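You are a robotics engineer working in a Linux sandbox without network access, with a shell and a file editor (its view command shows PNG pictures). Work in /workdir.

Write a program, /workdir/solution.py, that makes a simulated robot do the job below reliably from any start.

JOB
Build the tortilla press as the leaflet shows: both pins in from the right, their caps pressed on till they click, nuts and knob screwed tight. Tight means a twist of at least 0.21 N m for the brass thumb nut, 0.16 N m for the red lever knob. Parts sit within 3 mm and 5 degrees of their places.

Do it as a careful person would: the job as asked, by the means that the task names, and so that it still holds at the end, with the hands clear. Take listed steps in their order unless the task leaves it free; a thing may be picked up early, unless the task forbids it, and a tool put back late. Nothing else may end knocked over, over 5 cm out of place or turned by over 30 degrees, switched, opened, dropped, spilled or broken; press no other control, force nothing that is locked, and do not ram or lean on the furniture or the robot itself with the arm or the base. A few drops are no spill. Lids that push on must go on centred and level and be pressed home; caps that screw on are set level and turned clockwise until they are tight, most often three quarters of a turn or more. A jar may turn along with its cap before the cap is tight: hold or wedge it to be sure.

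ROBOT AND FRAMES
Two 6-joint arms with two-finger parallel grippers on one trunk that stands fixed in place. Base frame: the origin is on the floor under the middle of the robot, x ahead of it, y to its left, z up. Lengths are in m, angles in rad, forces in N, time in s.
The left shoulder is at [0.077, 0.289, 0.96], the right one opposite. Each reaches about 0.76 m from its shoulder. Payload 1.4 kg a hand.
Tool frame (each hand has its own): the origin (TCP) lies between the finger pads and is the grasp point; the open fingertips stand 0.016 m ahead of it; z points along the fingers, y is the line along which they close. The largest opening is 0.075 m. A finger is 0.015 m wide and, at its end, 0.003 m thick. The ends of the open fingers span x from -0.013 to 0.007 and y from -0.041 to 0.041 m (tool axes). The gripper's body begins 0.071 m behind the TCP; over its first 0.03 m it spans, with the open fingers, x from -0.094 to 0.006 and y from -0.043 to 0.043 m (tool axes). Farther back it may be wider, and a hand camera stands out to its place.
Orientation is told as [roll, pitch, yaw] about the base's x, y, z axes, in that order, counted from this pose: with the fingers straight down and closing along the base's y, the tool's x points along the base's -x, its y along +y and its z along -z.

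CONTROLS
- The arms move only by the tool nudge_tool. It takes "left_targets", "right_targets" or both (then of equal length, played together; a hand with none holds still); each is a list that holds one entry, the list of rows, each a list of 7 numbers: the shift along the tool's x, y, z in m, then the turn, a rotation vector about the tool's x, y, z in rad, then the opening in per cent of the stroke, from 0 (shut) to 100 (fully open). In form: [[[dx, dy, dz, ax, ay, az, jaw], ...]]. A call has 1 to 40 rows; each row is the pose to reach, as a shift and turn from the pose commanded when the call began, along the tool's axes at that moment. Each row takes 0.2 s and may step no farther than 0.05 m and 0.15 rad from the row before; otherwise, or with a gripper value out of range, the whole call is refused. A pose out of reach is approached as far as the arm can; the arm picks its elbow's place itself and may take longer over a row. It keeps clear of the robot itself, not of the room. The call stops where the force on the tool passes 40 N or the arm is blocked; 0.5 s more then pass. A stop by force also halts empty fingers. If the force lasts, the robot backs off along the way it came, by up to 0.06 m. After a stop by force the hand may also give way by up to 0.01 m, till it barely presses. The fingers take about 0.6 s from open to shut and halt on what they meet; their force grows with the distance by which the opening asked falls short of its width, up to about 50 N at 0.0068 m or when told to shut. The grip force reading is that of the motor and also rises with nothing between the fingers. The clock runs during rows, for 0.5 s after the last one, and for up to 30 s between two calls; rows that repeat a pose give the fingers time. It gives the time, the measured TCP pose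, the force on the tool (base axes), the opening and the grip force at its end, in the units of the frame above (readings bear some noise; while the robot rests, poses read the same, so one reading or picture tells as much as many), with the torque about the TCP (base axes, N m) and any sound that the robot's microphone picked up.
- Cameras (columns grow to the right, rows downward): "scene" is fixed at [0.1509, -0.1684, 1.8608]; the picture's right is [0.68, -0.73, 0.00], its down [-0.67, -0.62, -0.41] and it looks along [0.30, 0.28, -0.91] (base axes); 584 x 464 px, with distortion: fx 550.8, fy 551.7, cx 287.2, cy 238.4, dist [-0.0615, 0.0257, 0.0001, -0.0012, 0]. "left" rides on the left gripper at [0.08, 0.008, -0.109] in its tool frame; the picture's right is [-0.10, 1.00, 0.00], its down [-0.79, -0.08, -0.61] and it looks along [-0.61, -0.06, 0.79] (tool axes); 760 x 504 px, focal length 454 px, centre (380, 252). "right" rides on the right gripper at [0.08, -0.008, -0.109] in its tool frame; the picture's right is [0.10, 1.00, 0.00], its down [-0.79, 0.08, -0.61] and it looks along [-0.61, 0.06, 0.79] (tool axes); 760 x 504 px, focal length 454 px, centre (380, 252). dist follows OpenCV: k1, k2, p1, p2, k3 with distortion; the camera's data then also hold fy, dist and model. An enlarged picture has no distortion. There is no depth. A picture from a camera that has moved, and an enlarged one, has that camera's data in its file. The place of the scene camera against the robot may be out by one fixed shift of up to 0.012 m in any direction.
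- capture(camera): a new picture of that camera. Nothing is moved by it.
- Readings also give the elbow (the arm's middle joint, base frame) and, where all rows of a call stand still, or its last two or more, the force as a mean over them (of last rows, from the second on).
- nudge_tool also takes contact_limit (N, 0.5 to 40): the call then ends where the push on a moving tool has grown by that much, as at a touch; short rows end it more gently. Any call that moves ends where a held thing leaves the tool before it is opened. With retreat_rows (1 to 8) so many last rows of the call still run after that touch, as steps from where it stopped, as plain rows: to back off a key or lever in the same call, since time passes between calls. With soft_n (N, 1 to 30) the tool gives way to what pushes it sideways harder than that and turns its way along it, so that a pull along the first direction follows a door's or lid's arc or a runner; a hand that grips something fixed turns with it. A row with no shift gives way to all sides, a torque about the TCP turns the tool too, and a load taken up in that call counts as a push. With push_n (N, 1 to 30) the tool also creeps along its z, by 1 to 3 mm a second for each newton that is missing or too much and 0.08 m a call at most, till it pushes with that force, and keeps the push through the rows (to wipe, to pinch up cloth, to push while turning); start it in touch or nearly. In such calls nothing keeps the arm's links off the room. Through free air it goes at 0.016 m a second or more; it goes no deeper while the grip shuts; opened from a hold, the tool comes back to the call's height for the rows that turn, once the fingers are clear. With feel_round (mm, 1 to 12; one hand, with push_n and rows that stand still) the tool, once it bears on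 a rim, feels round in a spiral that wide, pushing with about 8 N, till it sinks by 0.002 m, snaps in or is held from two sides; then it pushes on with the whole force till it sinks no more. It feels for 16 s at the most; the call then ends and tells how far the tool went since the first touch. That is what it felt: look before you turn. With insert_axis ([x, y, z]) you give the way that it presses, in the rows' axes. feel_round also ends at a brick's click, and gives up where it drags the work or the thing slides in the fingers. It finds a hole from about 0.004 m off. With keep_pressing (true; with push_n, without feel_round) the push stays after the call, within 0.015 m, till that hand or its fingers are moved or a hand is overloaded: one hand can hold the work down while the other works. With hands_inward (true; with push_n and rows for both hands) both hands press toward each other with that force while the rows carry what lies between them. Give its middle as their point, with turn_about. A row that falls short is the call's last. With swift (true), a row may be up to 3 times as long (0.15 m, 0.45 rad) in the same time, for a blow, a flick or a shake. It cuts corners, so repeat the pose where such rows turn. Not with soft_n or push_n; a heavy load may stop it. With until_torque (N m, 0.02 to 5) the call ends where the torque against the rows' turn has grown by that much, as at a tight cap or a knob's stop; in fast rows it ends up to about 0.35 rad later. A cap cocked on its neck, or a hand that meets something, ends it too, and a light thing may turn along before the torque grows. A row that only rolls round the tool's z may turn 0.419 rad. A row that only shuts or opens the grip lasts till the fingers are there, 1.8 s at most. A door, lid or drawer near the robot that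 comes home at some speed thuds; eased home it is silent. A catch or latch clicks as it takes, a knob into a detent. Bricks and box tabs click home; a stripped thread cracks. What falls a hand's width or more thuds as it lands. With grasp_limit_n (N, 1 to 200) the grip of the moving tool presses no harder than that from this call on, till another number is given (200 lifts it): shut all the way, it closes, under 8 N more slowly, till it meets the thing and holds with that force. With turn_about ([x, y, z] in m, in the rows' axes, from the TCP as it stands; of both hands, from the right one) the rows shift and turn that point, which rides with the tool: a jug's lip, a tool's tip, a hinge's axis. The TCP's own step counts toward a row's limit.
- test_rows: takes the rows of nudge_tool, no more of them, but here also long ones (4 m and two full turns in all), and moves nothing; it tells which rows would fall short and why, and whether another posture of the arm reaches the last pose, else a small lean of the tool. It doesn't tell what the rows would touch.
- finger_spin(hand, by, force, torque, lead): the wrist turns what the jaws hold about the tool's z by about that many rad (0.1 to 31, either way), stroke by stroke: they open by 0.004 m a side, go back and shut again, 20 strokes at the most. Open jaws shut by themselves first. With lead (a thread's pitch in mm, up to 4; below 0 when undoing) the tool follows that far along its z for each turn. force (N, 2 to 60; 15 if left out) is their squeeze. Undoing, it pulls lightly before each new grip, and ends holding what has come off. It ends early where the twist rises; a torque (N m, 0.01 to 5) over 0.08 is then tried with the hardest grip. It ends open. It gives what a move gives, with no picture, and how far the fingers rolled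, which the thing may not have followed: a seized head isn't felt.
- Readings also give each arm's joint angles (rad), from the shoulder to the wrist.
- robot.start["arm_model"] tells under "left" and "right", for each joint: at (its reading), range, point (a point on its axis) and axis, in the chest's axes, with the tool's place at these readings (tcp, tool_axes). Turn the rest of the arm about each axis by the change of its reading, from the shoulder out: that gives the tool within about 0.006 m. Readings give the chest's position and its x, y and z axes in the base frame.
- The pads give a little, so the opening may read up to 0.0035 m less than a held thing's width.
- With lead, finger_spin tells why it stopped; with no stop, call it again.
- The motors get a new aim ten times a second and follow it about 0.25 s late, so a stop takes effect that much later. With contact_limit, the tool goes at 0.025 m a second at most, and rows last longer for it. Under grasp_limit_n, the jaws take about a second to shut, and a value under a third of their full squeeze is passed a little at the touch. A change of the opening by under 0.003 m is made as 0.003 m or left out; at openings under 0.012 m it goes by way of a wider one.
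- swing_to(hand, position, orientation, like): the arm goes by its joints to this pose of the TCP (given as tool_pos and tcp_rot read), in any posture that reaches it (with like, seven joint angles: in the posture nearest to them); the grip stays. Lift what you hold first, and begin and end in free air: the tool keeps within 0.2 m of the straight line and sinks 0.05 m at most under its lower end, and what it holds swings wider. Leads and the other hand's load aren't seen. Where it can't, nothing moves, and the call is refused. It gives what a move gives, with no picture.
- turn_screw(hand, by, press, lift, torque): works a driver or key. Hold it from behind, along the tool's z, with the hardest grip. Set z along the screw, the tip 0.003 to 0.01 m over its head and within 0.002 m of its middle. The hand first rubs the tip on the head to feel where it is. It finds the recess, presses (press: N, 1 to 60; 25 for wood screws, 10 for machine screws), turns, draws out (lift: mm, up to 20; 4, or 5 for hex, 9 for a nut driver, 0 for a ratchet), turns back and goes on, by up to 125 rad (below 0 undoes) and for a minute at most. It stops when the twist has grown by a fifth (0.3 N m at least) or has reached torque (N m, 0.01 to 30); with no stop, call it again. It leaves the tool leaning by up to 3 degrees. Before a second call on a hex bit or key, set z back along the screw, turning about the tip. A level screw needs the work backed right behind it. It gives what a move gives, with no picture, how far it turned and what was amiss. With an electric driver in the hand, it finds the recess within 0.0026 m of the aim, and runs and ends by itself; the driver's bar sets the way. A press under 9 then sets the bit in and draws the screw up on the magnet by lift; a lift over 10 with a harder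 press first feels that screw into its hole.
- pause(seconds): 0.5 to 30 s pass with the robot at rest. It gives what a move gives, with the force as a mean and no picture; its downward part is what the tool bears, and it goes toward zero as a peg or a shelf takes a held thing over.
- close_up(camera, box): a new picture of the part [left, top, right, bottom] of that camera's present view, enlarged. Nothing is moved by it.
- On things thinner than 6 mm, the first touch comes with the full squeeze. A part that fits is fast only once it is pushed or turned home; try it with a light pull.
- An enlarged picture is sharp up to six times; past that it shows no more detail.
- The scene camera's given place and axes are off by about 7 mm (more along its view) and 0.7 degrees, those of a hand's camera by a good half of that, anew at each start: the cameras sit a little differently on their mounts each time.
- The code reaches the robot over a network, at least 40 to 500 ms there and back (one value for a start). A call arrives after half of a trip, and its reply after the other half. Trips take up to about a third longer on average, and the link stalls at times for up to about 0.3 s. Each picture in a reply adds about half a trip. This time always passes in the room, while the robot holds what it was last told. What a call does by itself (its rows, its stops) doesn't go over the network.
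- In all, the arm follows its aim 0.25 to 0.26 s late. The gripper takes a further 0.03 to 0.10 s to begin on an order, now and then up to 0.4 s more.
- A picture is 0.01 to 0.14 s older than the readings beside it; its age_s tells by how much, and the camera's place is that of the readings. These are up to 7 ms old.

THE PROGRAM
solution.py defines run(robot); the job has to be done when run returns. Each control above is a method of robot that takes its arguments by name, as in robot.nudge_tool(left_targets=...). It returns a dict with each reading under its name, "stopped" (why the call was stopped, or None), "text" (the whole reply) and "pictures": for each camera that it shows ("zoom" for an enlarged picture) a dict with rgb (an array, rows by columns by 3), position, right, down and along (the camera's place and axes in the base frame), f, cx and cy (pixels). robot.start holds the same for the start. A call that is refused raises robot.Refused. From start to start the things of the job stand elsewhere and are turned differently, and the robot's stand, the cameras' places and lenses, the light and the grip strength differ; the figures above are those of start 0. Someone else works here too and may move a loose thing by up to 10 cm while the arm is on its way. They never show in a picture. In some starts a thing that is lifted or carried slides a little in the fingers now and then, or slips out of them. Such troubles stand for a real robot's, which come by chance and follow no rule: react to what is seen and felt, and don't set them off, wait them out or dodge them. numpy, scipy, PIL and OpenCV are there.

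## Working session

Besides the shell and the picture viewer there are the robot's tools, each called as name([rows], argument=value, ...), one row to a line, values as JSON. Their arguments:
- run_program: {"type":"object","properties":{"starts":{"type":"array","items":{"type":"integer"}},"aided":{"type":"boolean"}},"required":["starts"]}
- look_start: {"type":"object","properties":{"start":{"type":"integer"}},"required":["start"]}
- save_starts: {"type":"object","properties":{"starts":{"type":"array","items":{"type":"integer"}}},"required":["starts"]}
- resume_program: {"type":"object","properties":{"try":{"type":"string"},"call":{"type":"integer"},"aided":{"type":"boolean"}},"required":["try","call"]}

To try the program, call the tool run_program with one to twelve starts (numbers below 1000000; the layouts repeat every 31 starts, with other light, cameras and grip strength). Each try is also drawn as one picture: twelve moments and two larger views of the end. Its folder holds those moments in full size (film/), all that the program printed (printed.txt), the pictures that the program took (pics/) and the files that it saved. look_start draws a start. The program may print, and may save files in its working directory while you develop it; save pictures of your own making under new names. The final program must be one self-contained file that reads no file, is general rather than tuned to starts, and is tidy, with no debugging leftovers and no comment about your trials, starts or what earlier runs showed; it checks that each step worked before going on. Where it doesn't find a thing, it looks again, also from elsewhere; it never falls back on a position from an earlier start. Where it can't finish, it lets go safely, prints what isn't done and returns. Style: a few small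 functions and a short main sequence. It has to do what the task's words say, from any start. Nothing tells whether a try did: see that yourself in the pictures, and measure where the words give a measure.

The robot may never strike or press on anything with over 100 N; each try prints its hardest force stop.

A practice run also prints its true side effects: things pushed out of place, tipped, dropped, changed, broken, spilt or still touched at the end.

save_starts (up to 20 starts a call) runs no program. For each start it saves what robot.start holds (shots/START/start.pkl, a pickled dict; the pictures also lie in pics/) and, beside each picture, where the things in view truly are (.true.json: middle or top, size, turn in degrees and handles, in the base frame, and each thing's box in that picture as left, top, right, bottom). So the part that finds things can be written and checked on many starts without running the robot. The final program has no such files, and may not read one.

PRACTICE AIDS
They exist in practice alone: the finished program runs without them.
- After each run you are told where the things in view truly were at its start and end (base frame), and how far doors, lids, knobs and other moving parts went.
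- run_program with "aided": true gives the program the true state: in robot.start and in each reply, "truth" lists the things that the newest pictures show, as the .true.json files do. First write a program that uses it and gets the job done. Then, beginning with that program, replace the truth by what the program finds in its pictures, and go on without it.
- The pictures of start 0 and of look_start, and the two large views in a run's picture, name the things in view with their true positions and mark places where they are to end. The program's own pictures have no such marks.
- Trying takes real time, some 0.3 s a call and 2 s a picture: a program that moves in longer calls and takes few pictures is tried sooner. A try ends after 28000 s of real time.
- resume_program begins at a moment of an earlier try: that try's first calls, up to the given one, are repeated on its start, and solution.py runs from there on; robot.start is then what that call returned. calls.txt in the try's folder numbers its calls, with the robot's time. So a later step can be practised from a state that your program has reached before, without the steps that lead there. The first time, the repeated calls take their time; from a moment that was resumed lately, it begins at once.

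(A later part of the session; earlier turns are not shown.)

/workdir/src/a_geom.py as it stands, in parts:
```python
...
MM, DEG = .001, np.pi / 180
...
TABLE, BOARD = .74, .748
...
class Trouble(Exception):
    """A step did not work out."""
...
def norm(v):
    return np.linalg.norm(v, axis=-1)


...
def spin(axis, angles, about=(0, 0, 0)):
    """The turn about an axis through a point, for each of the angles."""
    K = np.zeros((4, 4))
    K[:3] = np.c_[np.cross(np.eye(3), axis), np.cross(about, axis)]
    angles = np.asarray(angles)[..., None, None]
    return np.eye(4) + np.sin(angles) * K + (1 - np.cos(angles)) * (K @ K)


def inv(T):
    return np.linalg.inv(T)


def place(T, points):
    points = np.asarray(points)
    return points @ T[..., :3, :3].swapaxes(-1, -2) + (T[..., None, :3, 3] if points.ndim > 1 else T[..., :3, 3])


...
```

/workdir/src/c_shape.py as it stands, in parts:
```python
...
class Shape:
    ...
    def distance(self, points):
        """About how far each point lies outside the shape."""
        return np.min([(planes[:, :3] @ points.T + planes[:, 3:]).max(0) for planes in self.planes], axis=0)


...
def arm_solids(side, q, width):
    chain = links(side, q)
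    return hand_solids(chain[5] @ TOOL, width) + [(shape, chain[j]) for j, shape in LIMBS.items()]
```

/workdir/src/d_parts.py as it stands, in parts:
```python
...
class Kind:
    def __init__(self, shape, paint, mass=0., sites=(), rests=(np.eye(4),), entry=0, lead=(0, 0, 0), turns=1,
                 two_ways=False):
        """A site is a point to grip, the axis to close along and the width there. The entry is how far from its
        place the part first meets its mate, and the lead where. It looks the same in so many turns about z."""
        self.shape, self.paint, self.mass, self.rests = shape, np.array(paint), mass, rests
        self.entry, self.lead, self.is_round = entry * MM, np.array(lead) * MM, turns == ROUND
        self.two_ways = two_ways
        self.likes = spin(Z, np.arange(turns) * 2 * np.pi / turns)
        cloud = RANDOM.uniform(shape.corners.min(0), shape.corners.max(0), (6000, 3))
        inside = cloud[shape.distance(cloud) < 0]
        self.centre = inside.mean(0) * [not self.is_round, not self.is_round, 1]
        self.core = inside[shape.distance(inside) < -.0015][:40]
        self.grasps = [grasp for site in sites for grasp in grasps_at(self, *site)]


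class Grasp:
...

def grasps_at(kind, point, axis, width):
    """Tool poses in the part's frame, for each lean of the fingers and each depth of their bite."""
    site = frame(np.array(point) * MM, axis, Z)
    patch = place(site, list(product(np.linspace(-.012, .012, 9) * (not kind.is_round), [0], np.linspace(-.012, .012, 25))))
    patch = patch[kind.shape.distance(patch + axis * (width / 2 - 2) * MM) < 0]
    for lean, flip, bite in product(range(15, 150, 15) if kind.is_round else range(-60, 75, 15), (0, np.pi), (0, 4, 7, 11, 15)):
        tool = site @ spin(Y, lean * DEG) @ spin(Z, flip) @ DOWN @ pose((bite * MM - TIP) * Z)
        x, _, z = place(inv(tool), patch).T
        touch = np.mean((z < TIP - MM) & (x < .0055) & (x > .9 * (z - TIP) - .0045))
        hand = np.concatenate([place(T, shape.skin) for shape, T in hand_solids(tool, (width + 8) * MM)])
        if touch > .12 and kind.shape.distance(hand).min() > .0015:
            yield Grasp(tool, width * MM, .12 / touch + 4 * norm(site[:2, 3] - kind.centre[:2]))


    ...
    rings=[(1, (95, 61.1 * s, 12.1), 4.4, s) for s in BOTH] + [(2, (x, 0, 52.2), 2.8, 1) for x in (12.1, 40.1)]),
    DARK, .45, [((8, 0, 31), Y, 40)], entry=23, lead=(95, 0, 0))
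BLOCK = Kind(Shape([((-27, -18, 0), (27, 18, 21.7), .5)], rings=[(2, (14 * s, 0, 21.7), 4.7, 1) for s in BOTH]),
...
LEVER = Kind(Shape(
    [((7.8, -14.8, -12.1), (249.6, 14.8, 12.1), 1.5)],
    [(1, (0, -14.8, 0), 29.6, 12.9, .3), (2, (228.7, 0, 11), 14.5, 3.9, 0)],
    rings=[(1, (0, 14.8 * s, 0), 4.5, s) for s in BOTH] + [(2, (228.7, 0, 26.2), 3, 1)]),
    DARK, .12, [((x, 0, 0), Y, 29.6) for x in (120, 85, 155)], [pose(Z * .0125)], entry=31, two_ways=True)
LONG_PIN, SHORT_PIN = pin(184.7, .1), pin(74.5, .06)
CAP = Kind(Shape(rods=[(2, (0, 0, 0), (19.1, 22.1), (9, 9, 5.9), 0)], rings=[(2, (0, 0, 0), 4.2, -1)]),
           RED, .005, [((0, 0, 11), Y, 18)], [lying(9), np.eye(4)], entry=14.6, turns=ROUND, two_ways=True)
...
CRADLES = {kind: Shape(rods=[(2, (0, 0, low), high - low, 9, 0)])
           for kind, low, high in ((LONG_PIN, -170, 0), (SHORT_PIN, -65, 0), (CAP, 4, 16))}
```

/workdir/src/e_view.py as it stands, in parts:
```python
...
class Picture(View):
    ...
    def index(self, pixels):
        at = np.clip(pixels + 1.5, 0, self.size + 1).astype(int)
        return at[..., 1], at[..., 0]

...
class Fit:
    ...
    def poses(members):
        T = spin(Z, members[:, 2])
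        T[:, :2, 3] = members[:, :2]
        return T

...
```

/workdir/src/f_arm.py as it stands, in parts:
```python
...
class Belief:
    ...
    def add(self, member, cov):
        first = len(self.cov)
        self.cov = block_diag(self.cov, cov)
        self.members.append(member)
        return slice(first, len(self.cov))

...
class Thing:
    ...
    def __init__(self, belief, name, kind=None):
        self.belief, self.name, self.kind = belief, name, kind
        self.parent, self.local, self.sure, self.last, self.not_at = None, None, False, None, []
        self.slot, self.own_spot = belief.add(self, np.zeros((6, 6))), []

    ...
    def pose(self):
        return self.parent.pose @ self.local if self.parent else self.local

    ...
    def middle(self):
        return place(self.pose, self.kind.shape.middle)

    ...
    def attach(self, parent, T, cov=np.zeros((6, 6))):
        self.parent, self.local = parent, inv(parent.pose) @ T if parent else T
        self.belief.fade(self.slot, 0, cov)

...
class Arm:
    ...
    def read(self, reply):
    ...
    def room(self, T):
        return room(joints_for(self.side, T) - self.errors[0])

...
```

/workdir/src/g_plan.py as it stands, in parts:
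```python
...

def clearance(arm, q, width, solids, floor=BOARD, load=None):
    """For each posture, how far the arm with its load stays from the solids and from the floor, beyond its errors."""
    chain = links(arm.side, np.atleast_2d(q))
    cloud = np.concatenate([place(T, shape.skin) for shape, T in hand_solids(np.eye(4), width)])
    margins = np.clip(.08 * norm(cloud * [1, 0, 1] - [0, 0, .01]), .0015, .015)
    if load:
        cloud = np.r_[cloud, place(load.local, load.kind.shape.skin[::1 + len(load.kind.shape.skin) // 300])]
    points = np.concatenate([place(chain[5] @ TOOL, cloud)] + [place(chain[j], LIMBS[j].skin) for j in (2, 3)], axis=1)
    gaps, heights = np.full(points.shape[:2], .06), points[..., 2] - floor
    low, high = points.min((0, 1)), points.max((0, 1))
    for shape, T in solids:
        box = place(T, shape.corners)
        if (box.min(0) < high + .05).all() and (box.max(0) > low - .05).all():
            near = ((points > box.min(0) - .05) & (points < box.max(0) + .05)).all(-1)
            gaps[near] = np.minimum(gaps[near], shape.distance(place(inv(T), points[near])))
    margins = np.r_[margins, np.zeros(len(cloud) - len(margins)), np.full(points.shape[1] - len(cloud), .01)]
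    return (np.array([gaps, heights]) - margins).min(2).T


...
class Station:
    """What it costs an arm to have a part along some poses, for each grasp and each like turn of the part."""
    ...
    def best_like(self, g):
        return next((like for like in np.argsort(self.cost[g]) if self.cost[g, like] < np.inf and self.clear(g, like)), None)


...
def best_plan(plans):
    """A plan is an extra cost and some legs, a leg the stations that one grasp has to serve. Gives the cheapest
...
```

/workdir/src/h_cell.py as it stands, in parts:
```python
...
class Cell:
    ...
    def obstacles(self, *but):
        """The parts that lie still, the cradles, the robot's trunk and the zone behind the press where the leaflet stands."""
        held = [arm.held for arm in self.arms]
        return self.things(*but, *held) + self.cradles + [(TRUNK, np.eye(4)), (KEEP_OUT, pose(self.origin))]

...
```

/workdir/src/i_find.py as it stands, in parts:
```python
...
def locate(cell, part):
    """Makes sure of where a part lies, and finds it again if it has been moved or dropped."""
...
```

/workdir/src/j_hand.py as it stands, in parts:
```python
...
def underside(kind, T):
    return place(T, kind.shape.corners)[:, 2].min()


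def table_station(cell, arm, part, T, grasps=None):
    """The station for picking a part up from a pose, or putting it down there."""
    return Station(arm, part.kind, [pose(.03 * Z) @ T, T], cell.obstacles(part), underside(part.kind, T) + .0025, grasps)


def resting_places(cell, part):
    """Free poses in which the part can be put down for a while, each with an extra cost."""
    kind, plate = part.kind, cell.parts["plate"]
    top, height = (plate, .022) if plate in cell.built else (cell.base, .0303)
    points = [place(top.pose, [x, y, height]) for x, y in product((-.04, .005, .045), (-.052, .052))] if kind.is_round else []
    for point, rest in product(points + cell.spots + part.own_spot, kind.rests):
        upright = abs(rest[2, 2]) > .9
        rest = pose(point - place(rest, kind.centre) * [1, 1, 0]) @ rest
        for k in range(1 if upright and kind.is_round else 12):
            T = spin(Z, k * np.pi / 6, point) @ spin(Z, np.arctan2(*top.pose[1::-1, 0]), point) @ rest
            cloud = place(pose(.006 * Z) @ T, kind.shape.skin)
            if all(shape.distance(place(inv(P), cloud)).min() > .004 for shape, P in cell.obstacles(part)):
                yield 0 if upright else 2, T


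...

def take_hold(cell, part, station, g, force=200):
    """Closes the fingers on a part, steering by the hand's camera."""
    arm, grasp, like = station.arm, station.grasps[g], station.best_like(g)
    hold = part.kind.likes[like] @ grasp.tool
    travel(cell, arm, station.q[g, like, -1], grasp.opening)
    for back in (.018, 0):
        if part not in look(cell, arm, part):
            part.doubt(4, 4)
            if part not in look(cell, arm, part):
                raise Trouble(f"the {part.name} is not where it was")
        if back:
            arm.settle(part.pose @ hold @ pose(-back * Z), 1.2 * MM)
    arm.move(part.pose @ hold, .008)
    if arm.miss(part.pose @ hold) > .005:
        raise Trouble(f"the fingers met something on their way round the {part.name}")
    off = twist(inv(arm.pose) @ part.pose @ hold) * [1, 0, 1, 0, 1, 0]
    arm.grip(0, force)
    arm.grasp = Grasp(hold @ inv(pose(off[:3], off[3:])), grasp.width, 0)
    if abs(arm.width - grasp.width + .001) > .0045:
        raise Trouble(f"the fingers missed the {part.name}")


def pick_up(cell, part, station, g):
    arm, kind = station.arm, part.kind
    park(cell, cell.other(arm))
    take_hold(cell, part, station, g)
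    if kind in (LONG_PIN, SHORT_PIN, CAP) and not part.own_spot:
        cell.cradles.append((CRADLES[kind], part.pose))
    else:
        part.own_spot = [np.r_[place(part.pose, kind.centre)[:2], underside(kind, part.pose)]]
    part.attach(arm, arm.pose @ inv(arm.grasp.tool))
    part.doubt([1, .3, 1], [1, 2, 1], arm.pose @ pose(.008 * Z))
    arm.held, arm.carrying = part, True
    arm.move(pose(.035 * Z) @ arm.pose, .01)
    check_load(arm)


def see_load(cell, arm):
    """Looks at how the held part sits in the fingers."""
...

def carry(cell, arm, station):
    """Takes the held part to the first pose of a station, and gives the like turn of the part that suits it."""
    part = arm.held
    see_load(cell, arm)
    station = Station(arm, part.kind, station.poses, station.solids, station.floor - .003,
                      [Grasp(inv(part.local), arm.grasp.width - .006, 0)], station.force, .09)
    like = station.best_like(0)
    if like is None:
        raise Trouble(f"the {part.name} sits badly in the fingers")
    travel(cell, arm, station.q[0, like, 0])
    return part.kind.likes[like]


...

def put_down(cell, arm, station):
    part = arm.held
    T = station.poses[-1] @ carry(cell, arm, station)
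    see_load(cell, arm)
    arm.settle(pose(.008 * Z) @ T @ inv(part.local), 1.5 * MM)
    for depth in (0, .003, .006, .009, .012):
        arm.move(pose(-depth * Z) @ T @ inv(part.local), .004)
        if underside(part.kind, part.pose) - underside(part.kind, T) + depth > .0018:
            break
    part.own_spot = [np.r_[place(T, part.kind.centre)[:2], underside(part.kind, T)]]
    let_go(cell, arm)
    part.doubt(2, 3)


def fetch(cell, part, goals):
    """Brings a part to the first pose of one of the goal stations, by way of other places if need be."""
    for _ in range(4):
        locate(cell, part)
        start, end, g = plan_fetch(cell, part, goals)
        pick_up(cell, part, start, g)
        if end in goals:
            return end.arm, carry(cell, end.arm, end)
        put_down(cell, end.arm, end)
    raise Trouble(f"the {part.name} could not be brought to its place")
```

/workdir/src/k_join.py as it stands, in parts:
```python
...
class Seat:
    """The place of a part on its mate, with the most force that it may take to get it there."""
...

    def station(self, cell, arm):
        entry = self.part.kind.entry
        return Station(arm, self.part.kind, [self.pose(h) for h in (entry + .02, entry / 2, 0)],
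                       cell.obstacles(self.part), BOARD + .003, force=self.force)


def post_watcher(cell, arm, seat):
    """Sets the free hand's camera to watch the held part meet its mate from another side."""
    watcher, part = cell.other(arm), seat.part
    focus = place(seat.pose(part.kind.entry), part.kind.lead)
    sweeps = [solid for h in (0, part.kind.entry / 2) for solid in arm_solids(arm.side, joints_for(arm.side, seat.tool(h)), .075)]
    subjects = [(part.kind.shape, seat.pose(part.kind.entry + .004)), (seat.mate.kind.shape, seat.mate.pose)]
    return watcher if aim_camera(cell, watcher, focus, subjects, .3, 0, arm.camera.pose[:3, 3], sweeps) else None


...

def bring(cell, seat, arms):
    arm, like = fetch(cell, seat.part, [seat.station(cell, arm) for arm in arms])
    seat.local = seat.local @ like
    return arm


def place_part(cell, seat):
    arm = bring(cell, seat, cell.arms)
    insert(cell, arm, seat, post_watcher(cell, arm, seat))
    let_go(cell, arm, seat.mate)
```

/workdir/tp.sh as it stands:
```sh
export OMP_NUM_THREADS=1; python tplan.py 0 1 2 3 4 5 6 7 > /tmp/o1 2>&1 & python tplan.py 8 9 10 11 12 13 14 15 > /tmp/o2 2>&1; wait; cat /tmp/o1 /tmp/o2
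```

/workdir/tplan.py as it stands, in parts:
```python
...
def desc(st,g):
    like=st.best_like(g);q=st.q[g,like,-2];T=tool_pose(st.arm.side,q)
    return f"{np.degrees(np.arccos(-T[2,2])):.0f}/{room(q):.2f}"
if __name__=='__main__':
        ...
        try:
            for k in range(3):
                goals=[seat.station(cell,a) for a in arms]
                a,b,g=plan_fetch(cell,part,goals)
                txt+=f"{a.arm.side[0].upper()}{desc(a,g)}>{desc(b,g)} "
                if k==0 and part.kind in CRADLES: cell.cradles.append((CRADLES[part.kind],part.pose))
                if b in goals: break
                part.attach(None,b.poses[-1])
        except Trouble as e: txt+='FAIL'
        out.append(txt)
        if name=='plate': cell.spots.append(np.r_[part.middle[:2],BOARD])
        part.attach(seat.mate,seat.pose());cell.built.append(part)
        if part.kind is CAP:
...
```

```bash
cd /workdir && cat > /tmp/p.py <<'E'
s=open('src/j_hand.py').read()
i=s.index('def resting_places(');j=s.index('def take_hold(')
s=s[:i]+'''def spot_under(part):
    """The point of the table under a part, and how far round it the table is known to be level."""
    return np.r_[place(part.pose, part.kind.centre)[:2], underside(part.kind, part.pose)], part.kind.shape.radius


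def resting_places(cell, part):
    """Free poses in which the part can be put down for a while, each with an extra cost."""
    kind, plate, solids = part.kind, cell.parts["plate"], cell.obstacles(part)
    points = [point for point, size in cell.spots + [spot_under(part)] * (not part.cradled) if size > .6 * kind.shape.radius]
    if kind.shape.radius > .09 and not kind.is_round:
        points = [point + [x, y, 0] for point in points for x, y in product((0, -.04), (0, -.035, .035))]
    if plate in cell.built and kind is not LEVER:
        points += [place(plate.pose, [x, y, .022]) for x, y in product((-.045, -.012, .04), (-.052, .052))]
    for point, rest in product(points, kind.rests):
        upright = abs(rest[2, 2]) > .9
        rest = pose(point - place(rest, kind.centre) * [1, 1, 0]) @ rest
        for k in range(1 if upright and kind.is_round else 12):
            T = spin(Z, k * np.pi / 6 + np.arctan2(*cell.base.pose[1::-1, 0]), point) @ rest
            cloud = place(T, kind.shape.skin) + MM * Z
            need = np.minimum(.7 * (cloud[:, 2] - point[2]), .007)
            if all((shape.distance(place(inv(P), cloud)) > need).all() for shape, P in nearby(solids, cloud)):
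                yield 0 if upright else 2, T


def plan_fetch(cell, part, goals):
    """The first leg of the cheapest way to bring a part to one of the goals: two stations and a grasp."""
    starts = [table_station(cell, arm, part, part.pose) for arm in cell.arms]
    plans = [(0, [[start, goal]]) for start in starts for goal in goals if start.arm is goal.arm]
    if best_plan(plans)[0] > 7 and len(goals) < 3:
        for cost, T in resting_places(cell, part):
            rests = {arm: table_station(cell, arm, part, T) for arm in cell.arms}
            plans += [(cost + 1, [[start, rests[start.arm]], [rests[goal.arm], goal]]) for start in starts for goal in goals]
    _, plan, grasps = best_plan(plans)
    if plan is None:
        raise Trouble(f"no grasp brings the {part.name} to its place")
    return *plan[1][0], grasps[0]


'''+s[j:]
s=s.replace('''    if kind in (LONG_PIN, SHORT_PIN, CAP) and not part.own_spot:
        cell.cradles.append((CRADLES[kind], part.pose))
    else:
        part.own_spot = [np.r_[place(part.pose, kind.centre)[:2], underside(kind, part.pose)]]
''','''    if part.cradled:
        cell.cradles.append((CRADLES[kind], part.pose))
    elif underside(kind, part.pose) < BOARD + .01 and abs(part.pose[2, 2]) > .995:
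        cell.spots.append(spot_under(part))
    part.cradled = False
''')
s=s.replace("    part.own_spot = [np.r_[place(T, part.kind.centre)[:2], underside(part.kind, T)]]\n","")
open('src/j_hand.py','w').write(s)
s=open('src/f_arm.py').read()
s=s.replace("self.slot, self.own_spot = belief.add(self, np.zeros((6, 6))), []","self.slot, self.cradled = belief.add(self, np.zeros((6, 6))), kind in CRADLES")
open('src/f_arm.py','w').write(s)
s=open('src/g_plan.py').read()
s=s.replace('''    low, high = points.min((0, 1)), points.max((0, 1))
    for shape, T in solids:
        box = place(T, shape.corners)
        if (box.min(0) < high + .05).all() and (box.max(0) > low - .05).all():
            near = ((points > box.min(0) - .05) & (points < box.max(0) + .05)).all(-1)
            gaps[near] = np.minimum(gaps[near], shape.distance(place(inv(T), points[near])))
''','''    for shape, T in nearby(solids, points.reshape(-1, 3)):
        box = place(T, shape.corners)
        near = ((points > box.min(0) - .05) & (points < box.max(0) + .05)).all(-1)
        gaps[near] = np.minimum(gaps[near], shape.distance(place(inv(T), points[near])))
''')
s=s.replace('''def clearance(''','''def nearby(solids, points):
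    low, high = points.min(0) - .05, points.max(0) + .05
    boxes = [place(T, shape.corners) for shape, T in solids]
    return [solid for solid, box in zip(solids, boxes) if (box.min(0) < high).all() and (box.max(0) > low).all()]


def gap_between(solids, others):
    cloud = np.concatenate([place(T, shape.skin) for shape, T in solids])
    return min((shape.distance(place(inv(T), cloud)).min() for shape, T in nearby(others, cloud)), default=.05)


def clearance(''')
open('src/g_plan.py','w').write(s)
s=open('src/d_parts.py').read()
s=s.replace('''DARK, .45, [((8, 0, 31), Y, 40)]''','''DARK, .45, [((8, 0, 31), Y, 40), ((26.1, 0, 47), X, 35.7, 5)]''')
s=s.replace("def grasps_at(kind, point, axis, width):","def grasps_at(kind, point, axis, width, cost=0):")
s=s.replace("yield Grasp(tool, width * MM, .12 / touch","yield Grasp(tool, width * MM, cost + .12 / touch")
s=s.replace("the axis to close along and the width there.","the axis to close along, the width there and an extra cost.")
open('src/d_parts.py','w').write(s)
s=open('src/k_join.py').read()
s=s.replace('''    def station(self, cell, arm):
        entry = self.part.kind.entry
        return Station(arm, self.part.kind, [self.pose(h) for h in (entry + .02, entry / 2, 0)],
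                       cell.obstacles(self.part), BOARD + .003, force=self.force)
''','''    def station(self, cell, arm, *ignored):
        entry = self.part.kind.entry
        return Station(arm, self.part.kind, [self.pose(h) for h in np.linspace(entry + .02, 0, 3 + int(entry / .06))],
                       cell.obstacles(self.part, *ignored), BOARD + .003, force=self.force)


def in_the_way(cell, seat, arms):
    """The loose parts that stand where a part and the hand round it have to pass, and the solids of that passage."""
    loose = [part for part in cell.parts.values() if part.known and part not in cell.built + [seat.part]]
    _, plan, grasps = best_plan([(0, [[seat.station(cell, arm, *loose)]]) for arm in arms])
    if plan is None:
        raise Trouble(f"the place of the {seat.part.name} is out of reach")
    station, g = plan[1][0][0], grasps[0]
    passage = [solid for q in station.q[g, station.best_like(g)] for solid in arm_solids(station.arm.side, q, .04)[:4]]
    passage += [(seat.part.kind.shape, T) for T in station.poses]
    return [part for part in loose if gap_between(passage, [(part.kind.shape, part.pose)]) < .01], passage


def places_aside(cell, part, passage):
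    free = [T for _, T in resting_places(cell, part) if gap_between(passage, [(part.kind.shape, T)]) > .025]
    return [table_station(cell, arm, part, T) for T in free for arm in cell.arms]
''')
s=s.replace('''def bring(cell, seat, arms):
''','''def bring(cell, seat, arms):
    """Clears the way to a seat and brings the part before it; gives the arm that holds it."""
    blocking, passage = in_the_way(cell, seat, arms)
    for part in blocking:
        arm, end = fetch(cell, part, lambda: places_aside(cell, part, passage))
        put_down(cell, arm, end)
''')
open('src/k_join.py','w').write(s)
s=open('tplan.py').read()
s=s.replace('''            for k in range(3):
''','''            blocking,passage=in_the_way(cell,seat,arms)
            for o in blocking:
                a,b,g=plan_fetch(cell,o,places_aside(cell,o,passage))
                txt+=f"[{o.name} {a.arm.side[0].upper()}{desc(a,g)}>{desc(b,g)} {(place(inv(cell.base.pose),b.poses[-1][:3,3])*1000).round()}]"
                cell.spots.append(spot_under(o));o.attach(None,b.poses[-1])
            for k in range(3):
''')
s=s.replace('''                if k==0 and part.kind in CRADLES: cell.cradles.append((CRADLES[part.kind],part.pose))
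''','''                if part.cradled: cell.cradles.append((CRADLES[part.kind],part.pose))
                elif underside(part.kind,part.pose)<BOARD+.01 and abs(part.pose[2,2])>.995: cell.spots.append(spot_under(part))
                part.cradled=False
''')
s=s.replace("        if name=='plate': cell.spots.append(np.r_[part.middle[:2],BOARD])\n","")
s=s.replace("txt+='FAIL'","txt+='FAIL '+str(e)[:9]")
s=s.replace('''f"{np.degrees(np.arccos(-T[2,2])):.0f}/{room(q):.2f}"''','''f"{np.degrees(np.arccos(-T[2,2])):.0f}"+(f"/{room(q):.2f}" if room(q)<.25 else "")''')
open('tplan.py','w').write(s)
E
python /tmp/p.py; time bash tp.sh
```

```text
/workdir/tplan.py:19: RuntimeWarning: invalid value encountered in arccos
  return f"{np.degrees(np.arccos(-T[2,2])):.0f}"+(f"/{room(q):.2f}" if room(q)<.25 else "")
0 6s pate:L30>30 L30>30  | lpin:FAIL no grasp  | fcap:R45>45 L45>52 brace 52 | bock:L30>30  | fork:R60>60  | fnut:L30>30  | snut:R30>30  | lver:L30>30  | spin:R45>45  | scap:R0>0 L45>45 brace 76 | knob:R25>75 
1 9s pate:L15>15  | lpin:[lever L15>15 [   0. -124.   21.]][block L15>15 [40. 52. 52.]]R30>28 L28>33  | fcap:[second nut L30>30 [-45. -52.  52.]]R0>0 R30>33 brace 45 | bock:L15>15  | fork:R45>45 L45>45  | fnut:R45>45  | snut:L30>30  | lver:L15>15  | spin:L30>34 L26>33  | scap:R30>64/0.25 brace 61 | knob:R35>60 
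2 6s pate:L45>45  | lpin:[fork R60>60 [-43. 184.   8.]]R0>30/0.16  | fcap:[fork L30>30 [-84. 184.   8.]]R30>30 L45>52 brace 60 | bock:L45>45 L45>45  | fork:L30>30  | fnut:L30>30  | snut:R30>30  | lver:L45>45  | spin:R30>33  | scap:R0>0 L45>45 brace 77 | knob:R25>75 
3 9s pate:L15>15  | lpin:[fork R60>60 [-51. 161.   8.]]R30>33  | fcap:R0>0 L45>47 brace 47 | bock:L15>15  | fork:L15>15  | fnut:L30>30  | snut:R30>30  | lver:L30>30  | spin:R45>47  | scap:Rnan>0 L45>45 brace 76 | knob:R18>10 R35>60 
4 5s pate:L15>15  | lpin:FAIL no grasp  | fcap:L30>33 brace 47 | bock:L15>15  | fork:R30>30  | fnut:L30>30  | snut:L15>15  | lver:L30>30  | spin:R45>45  | scap:R0>0 L45>45 brace 76 | knob:R25>75 
5 3s pate:L15>15  | lpin:[fork L45>45 [ 69. 252.   8.]]R45>52  | fcap:[fork L30>30 [  73. -213.    8.]]L30>30 brace FAIL | bock:L15>15  | fork:L30>30  | fnut:L15>15  | snut:L15>15  | lver:L30>30  | spin:R45>45  | scap:L30>30 brace 76 | knob:L16>5 L35>60 
6 6s pate:L30>30  | lpin:FAIL no grasp  | fcap:R45>45 L0>30 brace 69 | bock:L30>30  | fork:R60>60  | fnut:L15>15  | snut:R30>30  | lver:L30>30  | spin:R45>47  | scap:R30>30 L0>0 brace 76 | knob:L25>75 
7 5s pate:L30>30  | lpin:FAIL no grasp  | fcap:R45>45 L45>52 brace FAIL | bock:L30>30  | fork:R60>60  | fnut:L30>30  | snut:R30>30  | lver:L30>30  | spin:R45>47  | scap:R0>0 L45>45 brace 75 | knob:R20>20 L25>75 
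8 3s pate:L15>15  | lpin:[block L15>15 [ -46. -220.    8.]]R45>43 L28/0.17>33  | fcap:L30>30 R45>45 brace 45 | bock:L15>15  | fork:FAIL no grasp  | fnut:L45>45  | snut:L45>45  | lver:L15>15 L15>15  | spin:L15/0.23>33/0.25  | scap:R15>61/0.19 brace 64 | knob:L38>60 
9 6s pate:L30>30  | lpin:[fork L60>60 [ 18. 190.   8.]]R30>52  | fcap:[fork L30>30 [-11. -53.  52.]]R45>45/0.23 L0>15 brace FAIL | bock:[fork L30>30 [ 17. 154.   8.]]L15>15  | fork:L30>30  | fnut:L15>15  | snut:L15>15  | lver:L30>30  | spin:R45>45  | scap:R0>0 L0>0 brace 76 | knob:L25>75 
10 2s pate:L15>15  | lpin:[fork L30>30 [  2. 240.   8.]]R30>41  | fcap:[fork L15>15 [-41. 208.   8.]]L30>30 brace 52 | bock:L15>15  | fork:L15>15  | fnut:L15>15  | snut:L15>15  | lver:L0>0 L15>15  | spin:R45>45  | scap:L30>30 brace 76 | knob:R25>75 
11 6s pate:L30>30  | lpin:[fork L60>60 [ 47. 253.   8.]]R30>52  | fcap:[fork L45>45 [  74. -196.    8.]]L30>33 brace FAIL | bock:L15>15  | fork:L45>45  | fnut:R15>15 L45>45  | snut:L15>15  | lver:L30>30  | spin:R45>45  | scap:R0>0 L0>0 brace 76 | knob:R10>10 L25>75 
12 7s pate:L15>15  | lpin:[fork R45>45 [ -2. 198.   8.]]R30>52/0.24  | fcap:R0>0 L45>45 brace 45 | bock:L15>15  | fork:L15>15  | fnut:R15>15  | snut:L15>15  | lver:L15>15  | spin:R30>33  | scap:R0>0 L45>47 brace 76 | knob:R25>75 
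13 5s pate:L30>30  | lpin:FAIL no grasp  | fcap:R45>45 L0>15 brace 61/0.17 | bock:L15>15  | fork:R60>60  | fnut:L30>30  | snut:L15>15  | lver:L30>30  | spin:R45>45  | scap:R0>0 L30>33 brace 76 | knob:R20>75 
14 4s pate:L15>15  | lpin:[fork L60>60 [ 21. 263.   8.]]R30>33  | fcap:[fork L15>15 [-23. 195.   8.]]L30>30 brace 47 | bock:L15>15  | fork:L15>15  | fnut:L30>30  | snut:L15>15  | lver:L30>30  | spin:R45>45  | scap:L30>30 brace 76 | knob:R10>18 R35>60 
15 7s pate:L30>30  | lpin:[fork R60>60 [ 54. 194.   8.]]R15>61  | fcap:[fork L30>30 [-13. -51.  52.]]R30>30 L30>33 brace 47 | bock:[fork L30>30 [ 57. 265.   8.]]L30>30  | fork:L15>15  | fnut:L30>30  | snut:R30>30  | lver:L0>0 L30>30  | spin:R30>33  | scap:R0>0 L45>45 brace 77 | knob:R5>5 R35>60 
real	0m48.970s
user	1m29.124s
sys	0m0.172s
```

```bash
cd /workdir && cat > /tmp/p.py <<'E'
s=open('src/j_hand.py').read()
s=s.replace('''    if plate in cell.built and kind is not LEVER:
        points += [place(plate.pose, [x, y, .022]) for x, y in product((-.045, -.012, .04), (-.052, .052))]
''','''    if plate in cell.built and kind is not LEVER:
        points += [place(plate.pose, [x, y, .022]) for x, y in product((-.045, -.012, .04), (-.052, .052))]
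        points += [place(plate.pose, [-.045, 0, .0398])] * (kind not in (LONG_PIN, SHORT_PIN))
''')
s=s.replace("len(goals) < 3:","len(goals) <= 2:")
i=s.index('def fetch(')
s=s[:i]+'''def fetch(cell, part, goals):
    """Takes a part up in a grasp that suits one of the goal stations, by way of other places if need be."""
    for _ in range(4):
        locate(cell, part)
        start, end, g = plan_fetch(cell, part, goals)
        pick_up(cell, part, start, g)
        if end in goals:
            return end
        put_down(cell, end)
    raise Trouble(f"the {part.name} could not be brought to its place")


def in_the_way(cell, part, stations):
    """The loose parts that leave no passage for a part and the hand round it, and the solids of that passage."""
    loose = {other: [(other.kind.shape, other.pose)] for other in cell.parts.values()
             if other.known and other not in cell.built + [part]}
    path = [(part.kind.shape, T) for T in stations()[0].poses]
    blocking = [other for other in loose if gap_between(path, loose[other]) < .005]
    for ignored in (blocking, loose):
        _, plan, grasps = best_plan([(0, [[station]]) for station in stations(*ignored)])
        if plan:
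            station, g = plan[1][0][0], grasps[0]
            hand = [solid for q in station.q[g, station.best_like(g)] for solid in arm_solids(station.arm.side, q, .04)[:4]]
            return [other for other in ignored if gap_between(path + hand, loose[other]) < .02], path + hand
    raise Trouble(f"the place of the {part.name} is out of reach")


def places_aside(cell, part, passage):
    stations = []
    for cost, T in resting_places(cell, part):
        gap = gap_between(passage, [(part.kind.shape, T)])
        for arm in cell.arms if gap > .015 else ():
            stations.append(table_station(cell, arm, part, T))
            stations[-1].cost += cost + 5 * norm(T[:2, 3] - cell.origin[:2])
    return stations


def make_room(cell, part, stations):
    blocking, passage = in_the_way(cell, part, stations)
    for other in blocking:
        put_down(cell, fetch(cell, other, places_aside(cell, other, passage)))
'''
s=s.replace('''def put_down(cell, arm, station):
    part = arm.held
    T = station.poses[-1] @ carry(cell, arm, station)
''','''def put_down(cell, station):
    arm, part = station.arm, station.arm.held
    T = station.poses[-1] @ carry(cell, station)
''')
s=s.replace('''def carry(cell, arm, station):''','''def carry(cell, station):''').replace('''    part = arm.held
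    see_load(cell, arm)
    station =''','''    arm, part = station.arm, station.arm.held
    see_load(cell, arm)
    station =''')
open('src/j_hand.py','w').write(s)
s=open('src/k_join.py').read()
i=s.index('    def station(');j=s.index('def post_watcher(')
s=s[:i]+'''    def stations(self, cell, arms, entry):
        """A function that gives the stations at this seat, as if some parts were not there."""
        poses = [self.pose(height) for height in np.linspace(entry, 0, 3 + int(entry / .07))]
        return lambda *ignored: [Station(arm, self.part.kind, poses, cell.obstacles(self.part, *ignored), BOARD + .003,
                                         force=self.force) for arm in arms]


'''+s[j:]
i=s.index('def bring(');j=s.index('def place_part(')
s=s[:i]+'''def bring(cell, seat, arms):
    """Clears the way to a seat and brings the part before it; gives the arm that holds it."""
    stations = seat.stations(cell, arms, seat.part.kind.entry + .02)
    make_room(cell, seat.part, stations)
    goal = fetch(cell, seat.part, stations())
    seat.local = seat.local @ carry(cell, goal)
    return goal.arm


'''+s[j:]
open('src/k_join.py','w').write(s)
s=open('tplan.py').read()
i=s.index("            blocking,passage=");j=s.index("            for o in blocking")
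s=s[:i]+'''            stations=seat.stations(cell,arms,part.kind.entry+.02);jobs=[(part,stations)]
            if part.kind is CAP: jobs=[(seat.mate,Seat(seat.mate,seat.mate,np.eye(4),25).stations(cell,[cell.other(arms[0])],0))]+jobs
            for pp,ss in jobs:
              blocking,passage=in_the_way(cell,pp,ss)
  '''+s[j:]
s=s.replace("goals=[seat.station(cell,a) for a in arms]","goals=stations()").replace("np.arccos(-T[2,2])","np.arccos(min(1,-T[2,2]))")
open('tplan.py','w').write(s)
E
python /tmp/p.py; time bash tp.sh
```

```text
0 5s pate:L30>30 L30>30  | lpin:[fork R60>60 [-45.  -1.  70.]]R45>52  | fcap:FAIL no grasp brace 60 | bock:L45>45  | fork:L30>30  | fnut:L30>30  | snut:R30>30  | lver:L30>30  | spin:R45>45  | scap:R0>0 L45>45 brace 76 | knob:R25>75 
1 8s pate:L15>15  | lpin:R30>28 L28>30  | fcap:R0>0 R45>47 brace 45 | bock:L15>15  | fork:R45>45 L45>45  | fnut:R45>45  | snut:L30>30  | lver:L0>0 L15>15  | spin:L30>34 L26>33  | scap:R30>64/0.25 brace 61 | knob:R35>60 
2 5s pate:L45>45  | lpin:[fork R60>60 [-45.  -1.  70.]]FAIL no grasp  | fcap:FAIL no grasp brace 60 | bock:[fork L30>30 [-42. 185.   8.]]L45>45  | fork:L30>30  | fnut:L30>30  | snut:R30>30  | lver:L45>45  | spin:R30>33  | scap:R0>0 L45>45 brace 77 | knob:R25>75 
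3 7s pate:L15>15  | lpin:[fork R30>30 [-45.  -1.  70.]]R30>33  | fcap:R45>45 L30>41 brace 47 | bock:L15>15  | fork:L30>30  | fnut:L30>30  | snut:R30>30  | lver:L30>30  | spin:R45>47  | scap:R0>0 L45>45 brace 76 | knob:R18>10 R35>60 
4 6s pate:L15>15  | lpin:R30>33  | fcap:L30>33 brace 47 | bock:L15>15  | fork:R30>30  | fnut:L30>30  | snut:L15>15  | lver:L30>30  | spin:R45>45  | scap:R0>0 L45>45 brace 76 | knob:R25>75 
5 3s pate:L15>15  | lpin:[fork L45>45 [-45.  -1.  70.]]R45>52  | fcap:L30>30 brace 52 | bock:L0>0  | fork:L15>15  | fnut:L15>15  | snut:L15>15  | lver:L30>30  | spin:R45>45  | scap:L30>30 brace 76 | knob:L16>5 L35>60 
6 6s pate:L30>30  | lpin:FAIL no grasp  | fcap:R45>45 L0>30 brace 69 | bock:L30>30  | fork:R60>60  | fnut:L15>15  | snut:R30>30  | lver:L30>30  | spin:R45>47  | scap:R30>30 L0>0 brace 76 | knob:L25>75 
7 4s pate:L30>30  | lpin:FAIL no grasp  | fcap:FAIL no grasp brace FAIL | bock:L30>30  | fork:R60>60  | fnut:L30>30  | snut:R30>30  | lver:L30>30  | spin:R45>47  | scap:R0>0 L45>45 brace 75 | knob:R20>20 L25>75 
8 4s pate:L15>15  | lpin:R45>43 L28/0.17>33  | fcap:L30>30 R45>45 brace 45 | bock:L15>15  | fork:FAIL no grasp  | fnut:L45>45  | snut:L45>45  | lver:L15>15 L15>15  | spin:L15/0.23>33/0.25  | scap:R15>61/0.19 brace 64 | knob:L38>60 
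9 8s pate:L30>30  | lpin:[fork R60>60 [-45.   1.  70.]]R45>52  | fcap:FAIL no grasp brace 60 | bock:L15>15 L30>30  | fork:L30>30 L15>15  | fnut:L15>15  | snut:L15>15  | lver:L30>30  | spin:R45>45  | scap:R0>0 L0>0 brace 76 | knob:L25>75 
10 2s pate:L15>15  | lpin:[fork L30>30 [-46.  -0.  70.]]R30>41  | fcap:L30>30 brace 52 | bock:L0>0  | fork:L15>15  | fnut:L15>15  | snut:L15>15  | lver:L15>15 L15>15  | spin:R45>45  | scap:L30>30 brace 76 | knob:R25>75 
11 6s pate:L30>30  | lpin:[fork R60>60 [-45.  -1.  70.]]R45>52  | fcap:L30>33 brace 60 | bock:L45>45  | fork:L15>15  | fnut:R15>15 L45>45  | snut:L15>15  | lver:L30>30  | spin:R45>45  | scap:R0>0 L0>0 brace 76 | knob:R10>10 L25>75 
12 7s pate:L15>15  | lpin:[fork R30>30 [-45.  -1.  70.]]R30>52/0.24  | fcap:R30>30 L45>45 brace 45 | bock:L0>0  | fork:L30>30  | fnut:R15>15  | snut:L15>15  | lver:L15>15  | spin:R30>33  | scap:R0>0 L45>47 brace 76 | knob:R25>75 
13 4s pate:L30>30  | lpin:[fork R60>60 [-45.  -1.  70.]]R30>41  | fcap:FAIL no grasp brace 52 | bock:L15>15  | fork:L15>15  | fnut:L30>30  | snut:L15>15  | lver:L30>30  | spin:R45>45  | scap:R0>0 L30>33 brace 76 | knob:R20>75 
14 4s pate:L15>15  | lpin:[fork R30>30 [-45.  -1.  70.]]R30>33  | fcap:L30>30 brace 47 | bock:L30>30  | fork:L15>15  | fnut:L30>30  | snut:L15>15  | lver:L30>30  | spin:R45>45  | scap:L30>30 brace 76 | knob:R10>18 R35>60 
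15 8s pate:L30>30  | lpin:[fork R45>45 [-46.  -0.  70.]]R30>33  | fcap:FAIL no grasp brace 47 | bock:L15>15 R45>45  | fork:L30>30  | fnut:L30>30  | snut:R30>30  | lver:L0>0 L30>30  | spin:R30>33  | scap:R0>0 L45>45 brace 77 | knob:R5>5 R35>60 
real	0m44.852s
user	1m27.975s
sys	0m0.099s
```

```bash
cd /workdir && ls && wc -l src/*.py
```

```text
build.py
exp_survey.py
lib.py
mont.py
old
ov.py
params.json
pics
runs
shots
solution.py
src
start0
tfind.py
tfind2.py
tl.py
tp.sh
tpaint.py
tplan.py
ttrack.py
   99 src/a_geom.py
   67 src/b_kin.py
  144 src/c_shape.py
   89 src/d_parts.py
  239 src/e_view.py
  195 src/f_arm.py
  149 src/g_plan.py
  116 src/h_cell.py
  123 src/i_find.py
  178 src/j_hand.py
   97 src/k_join.py
   29 src/l_main.py
 1525 total
```

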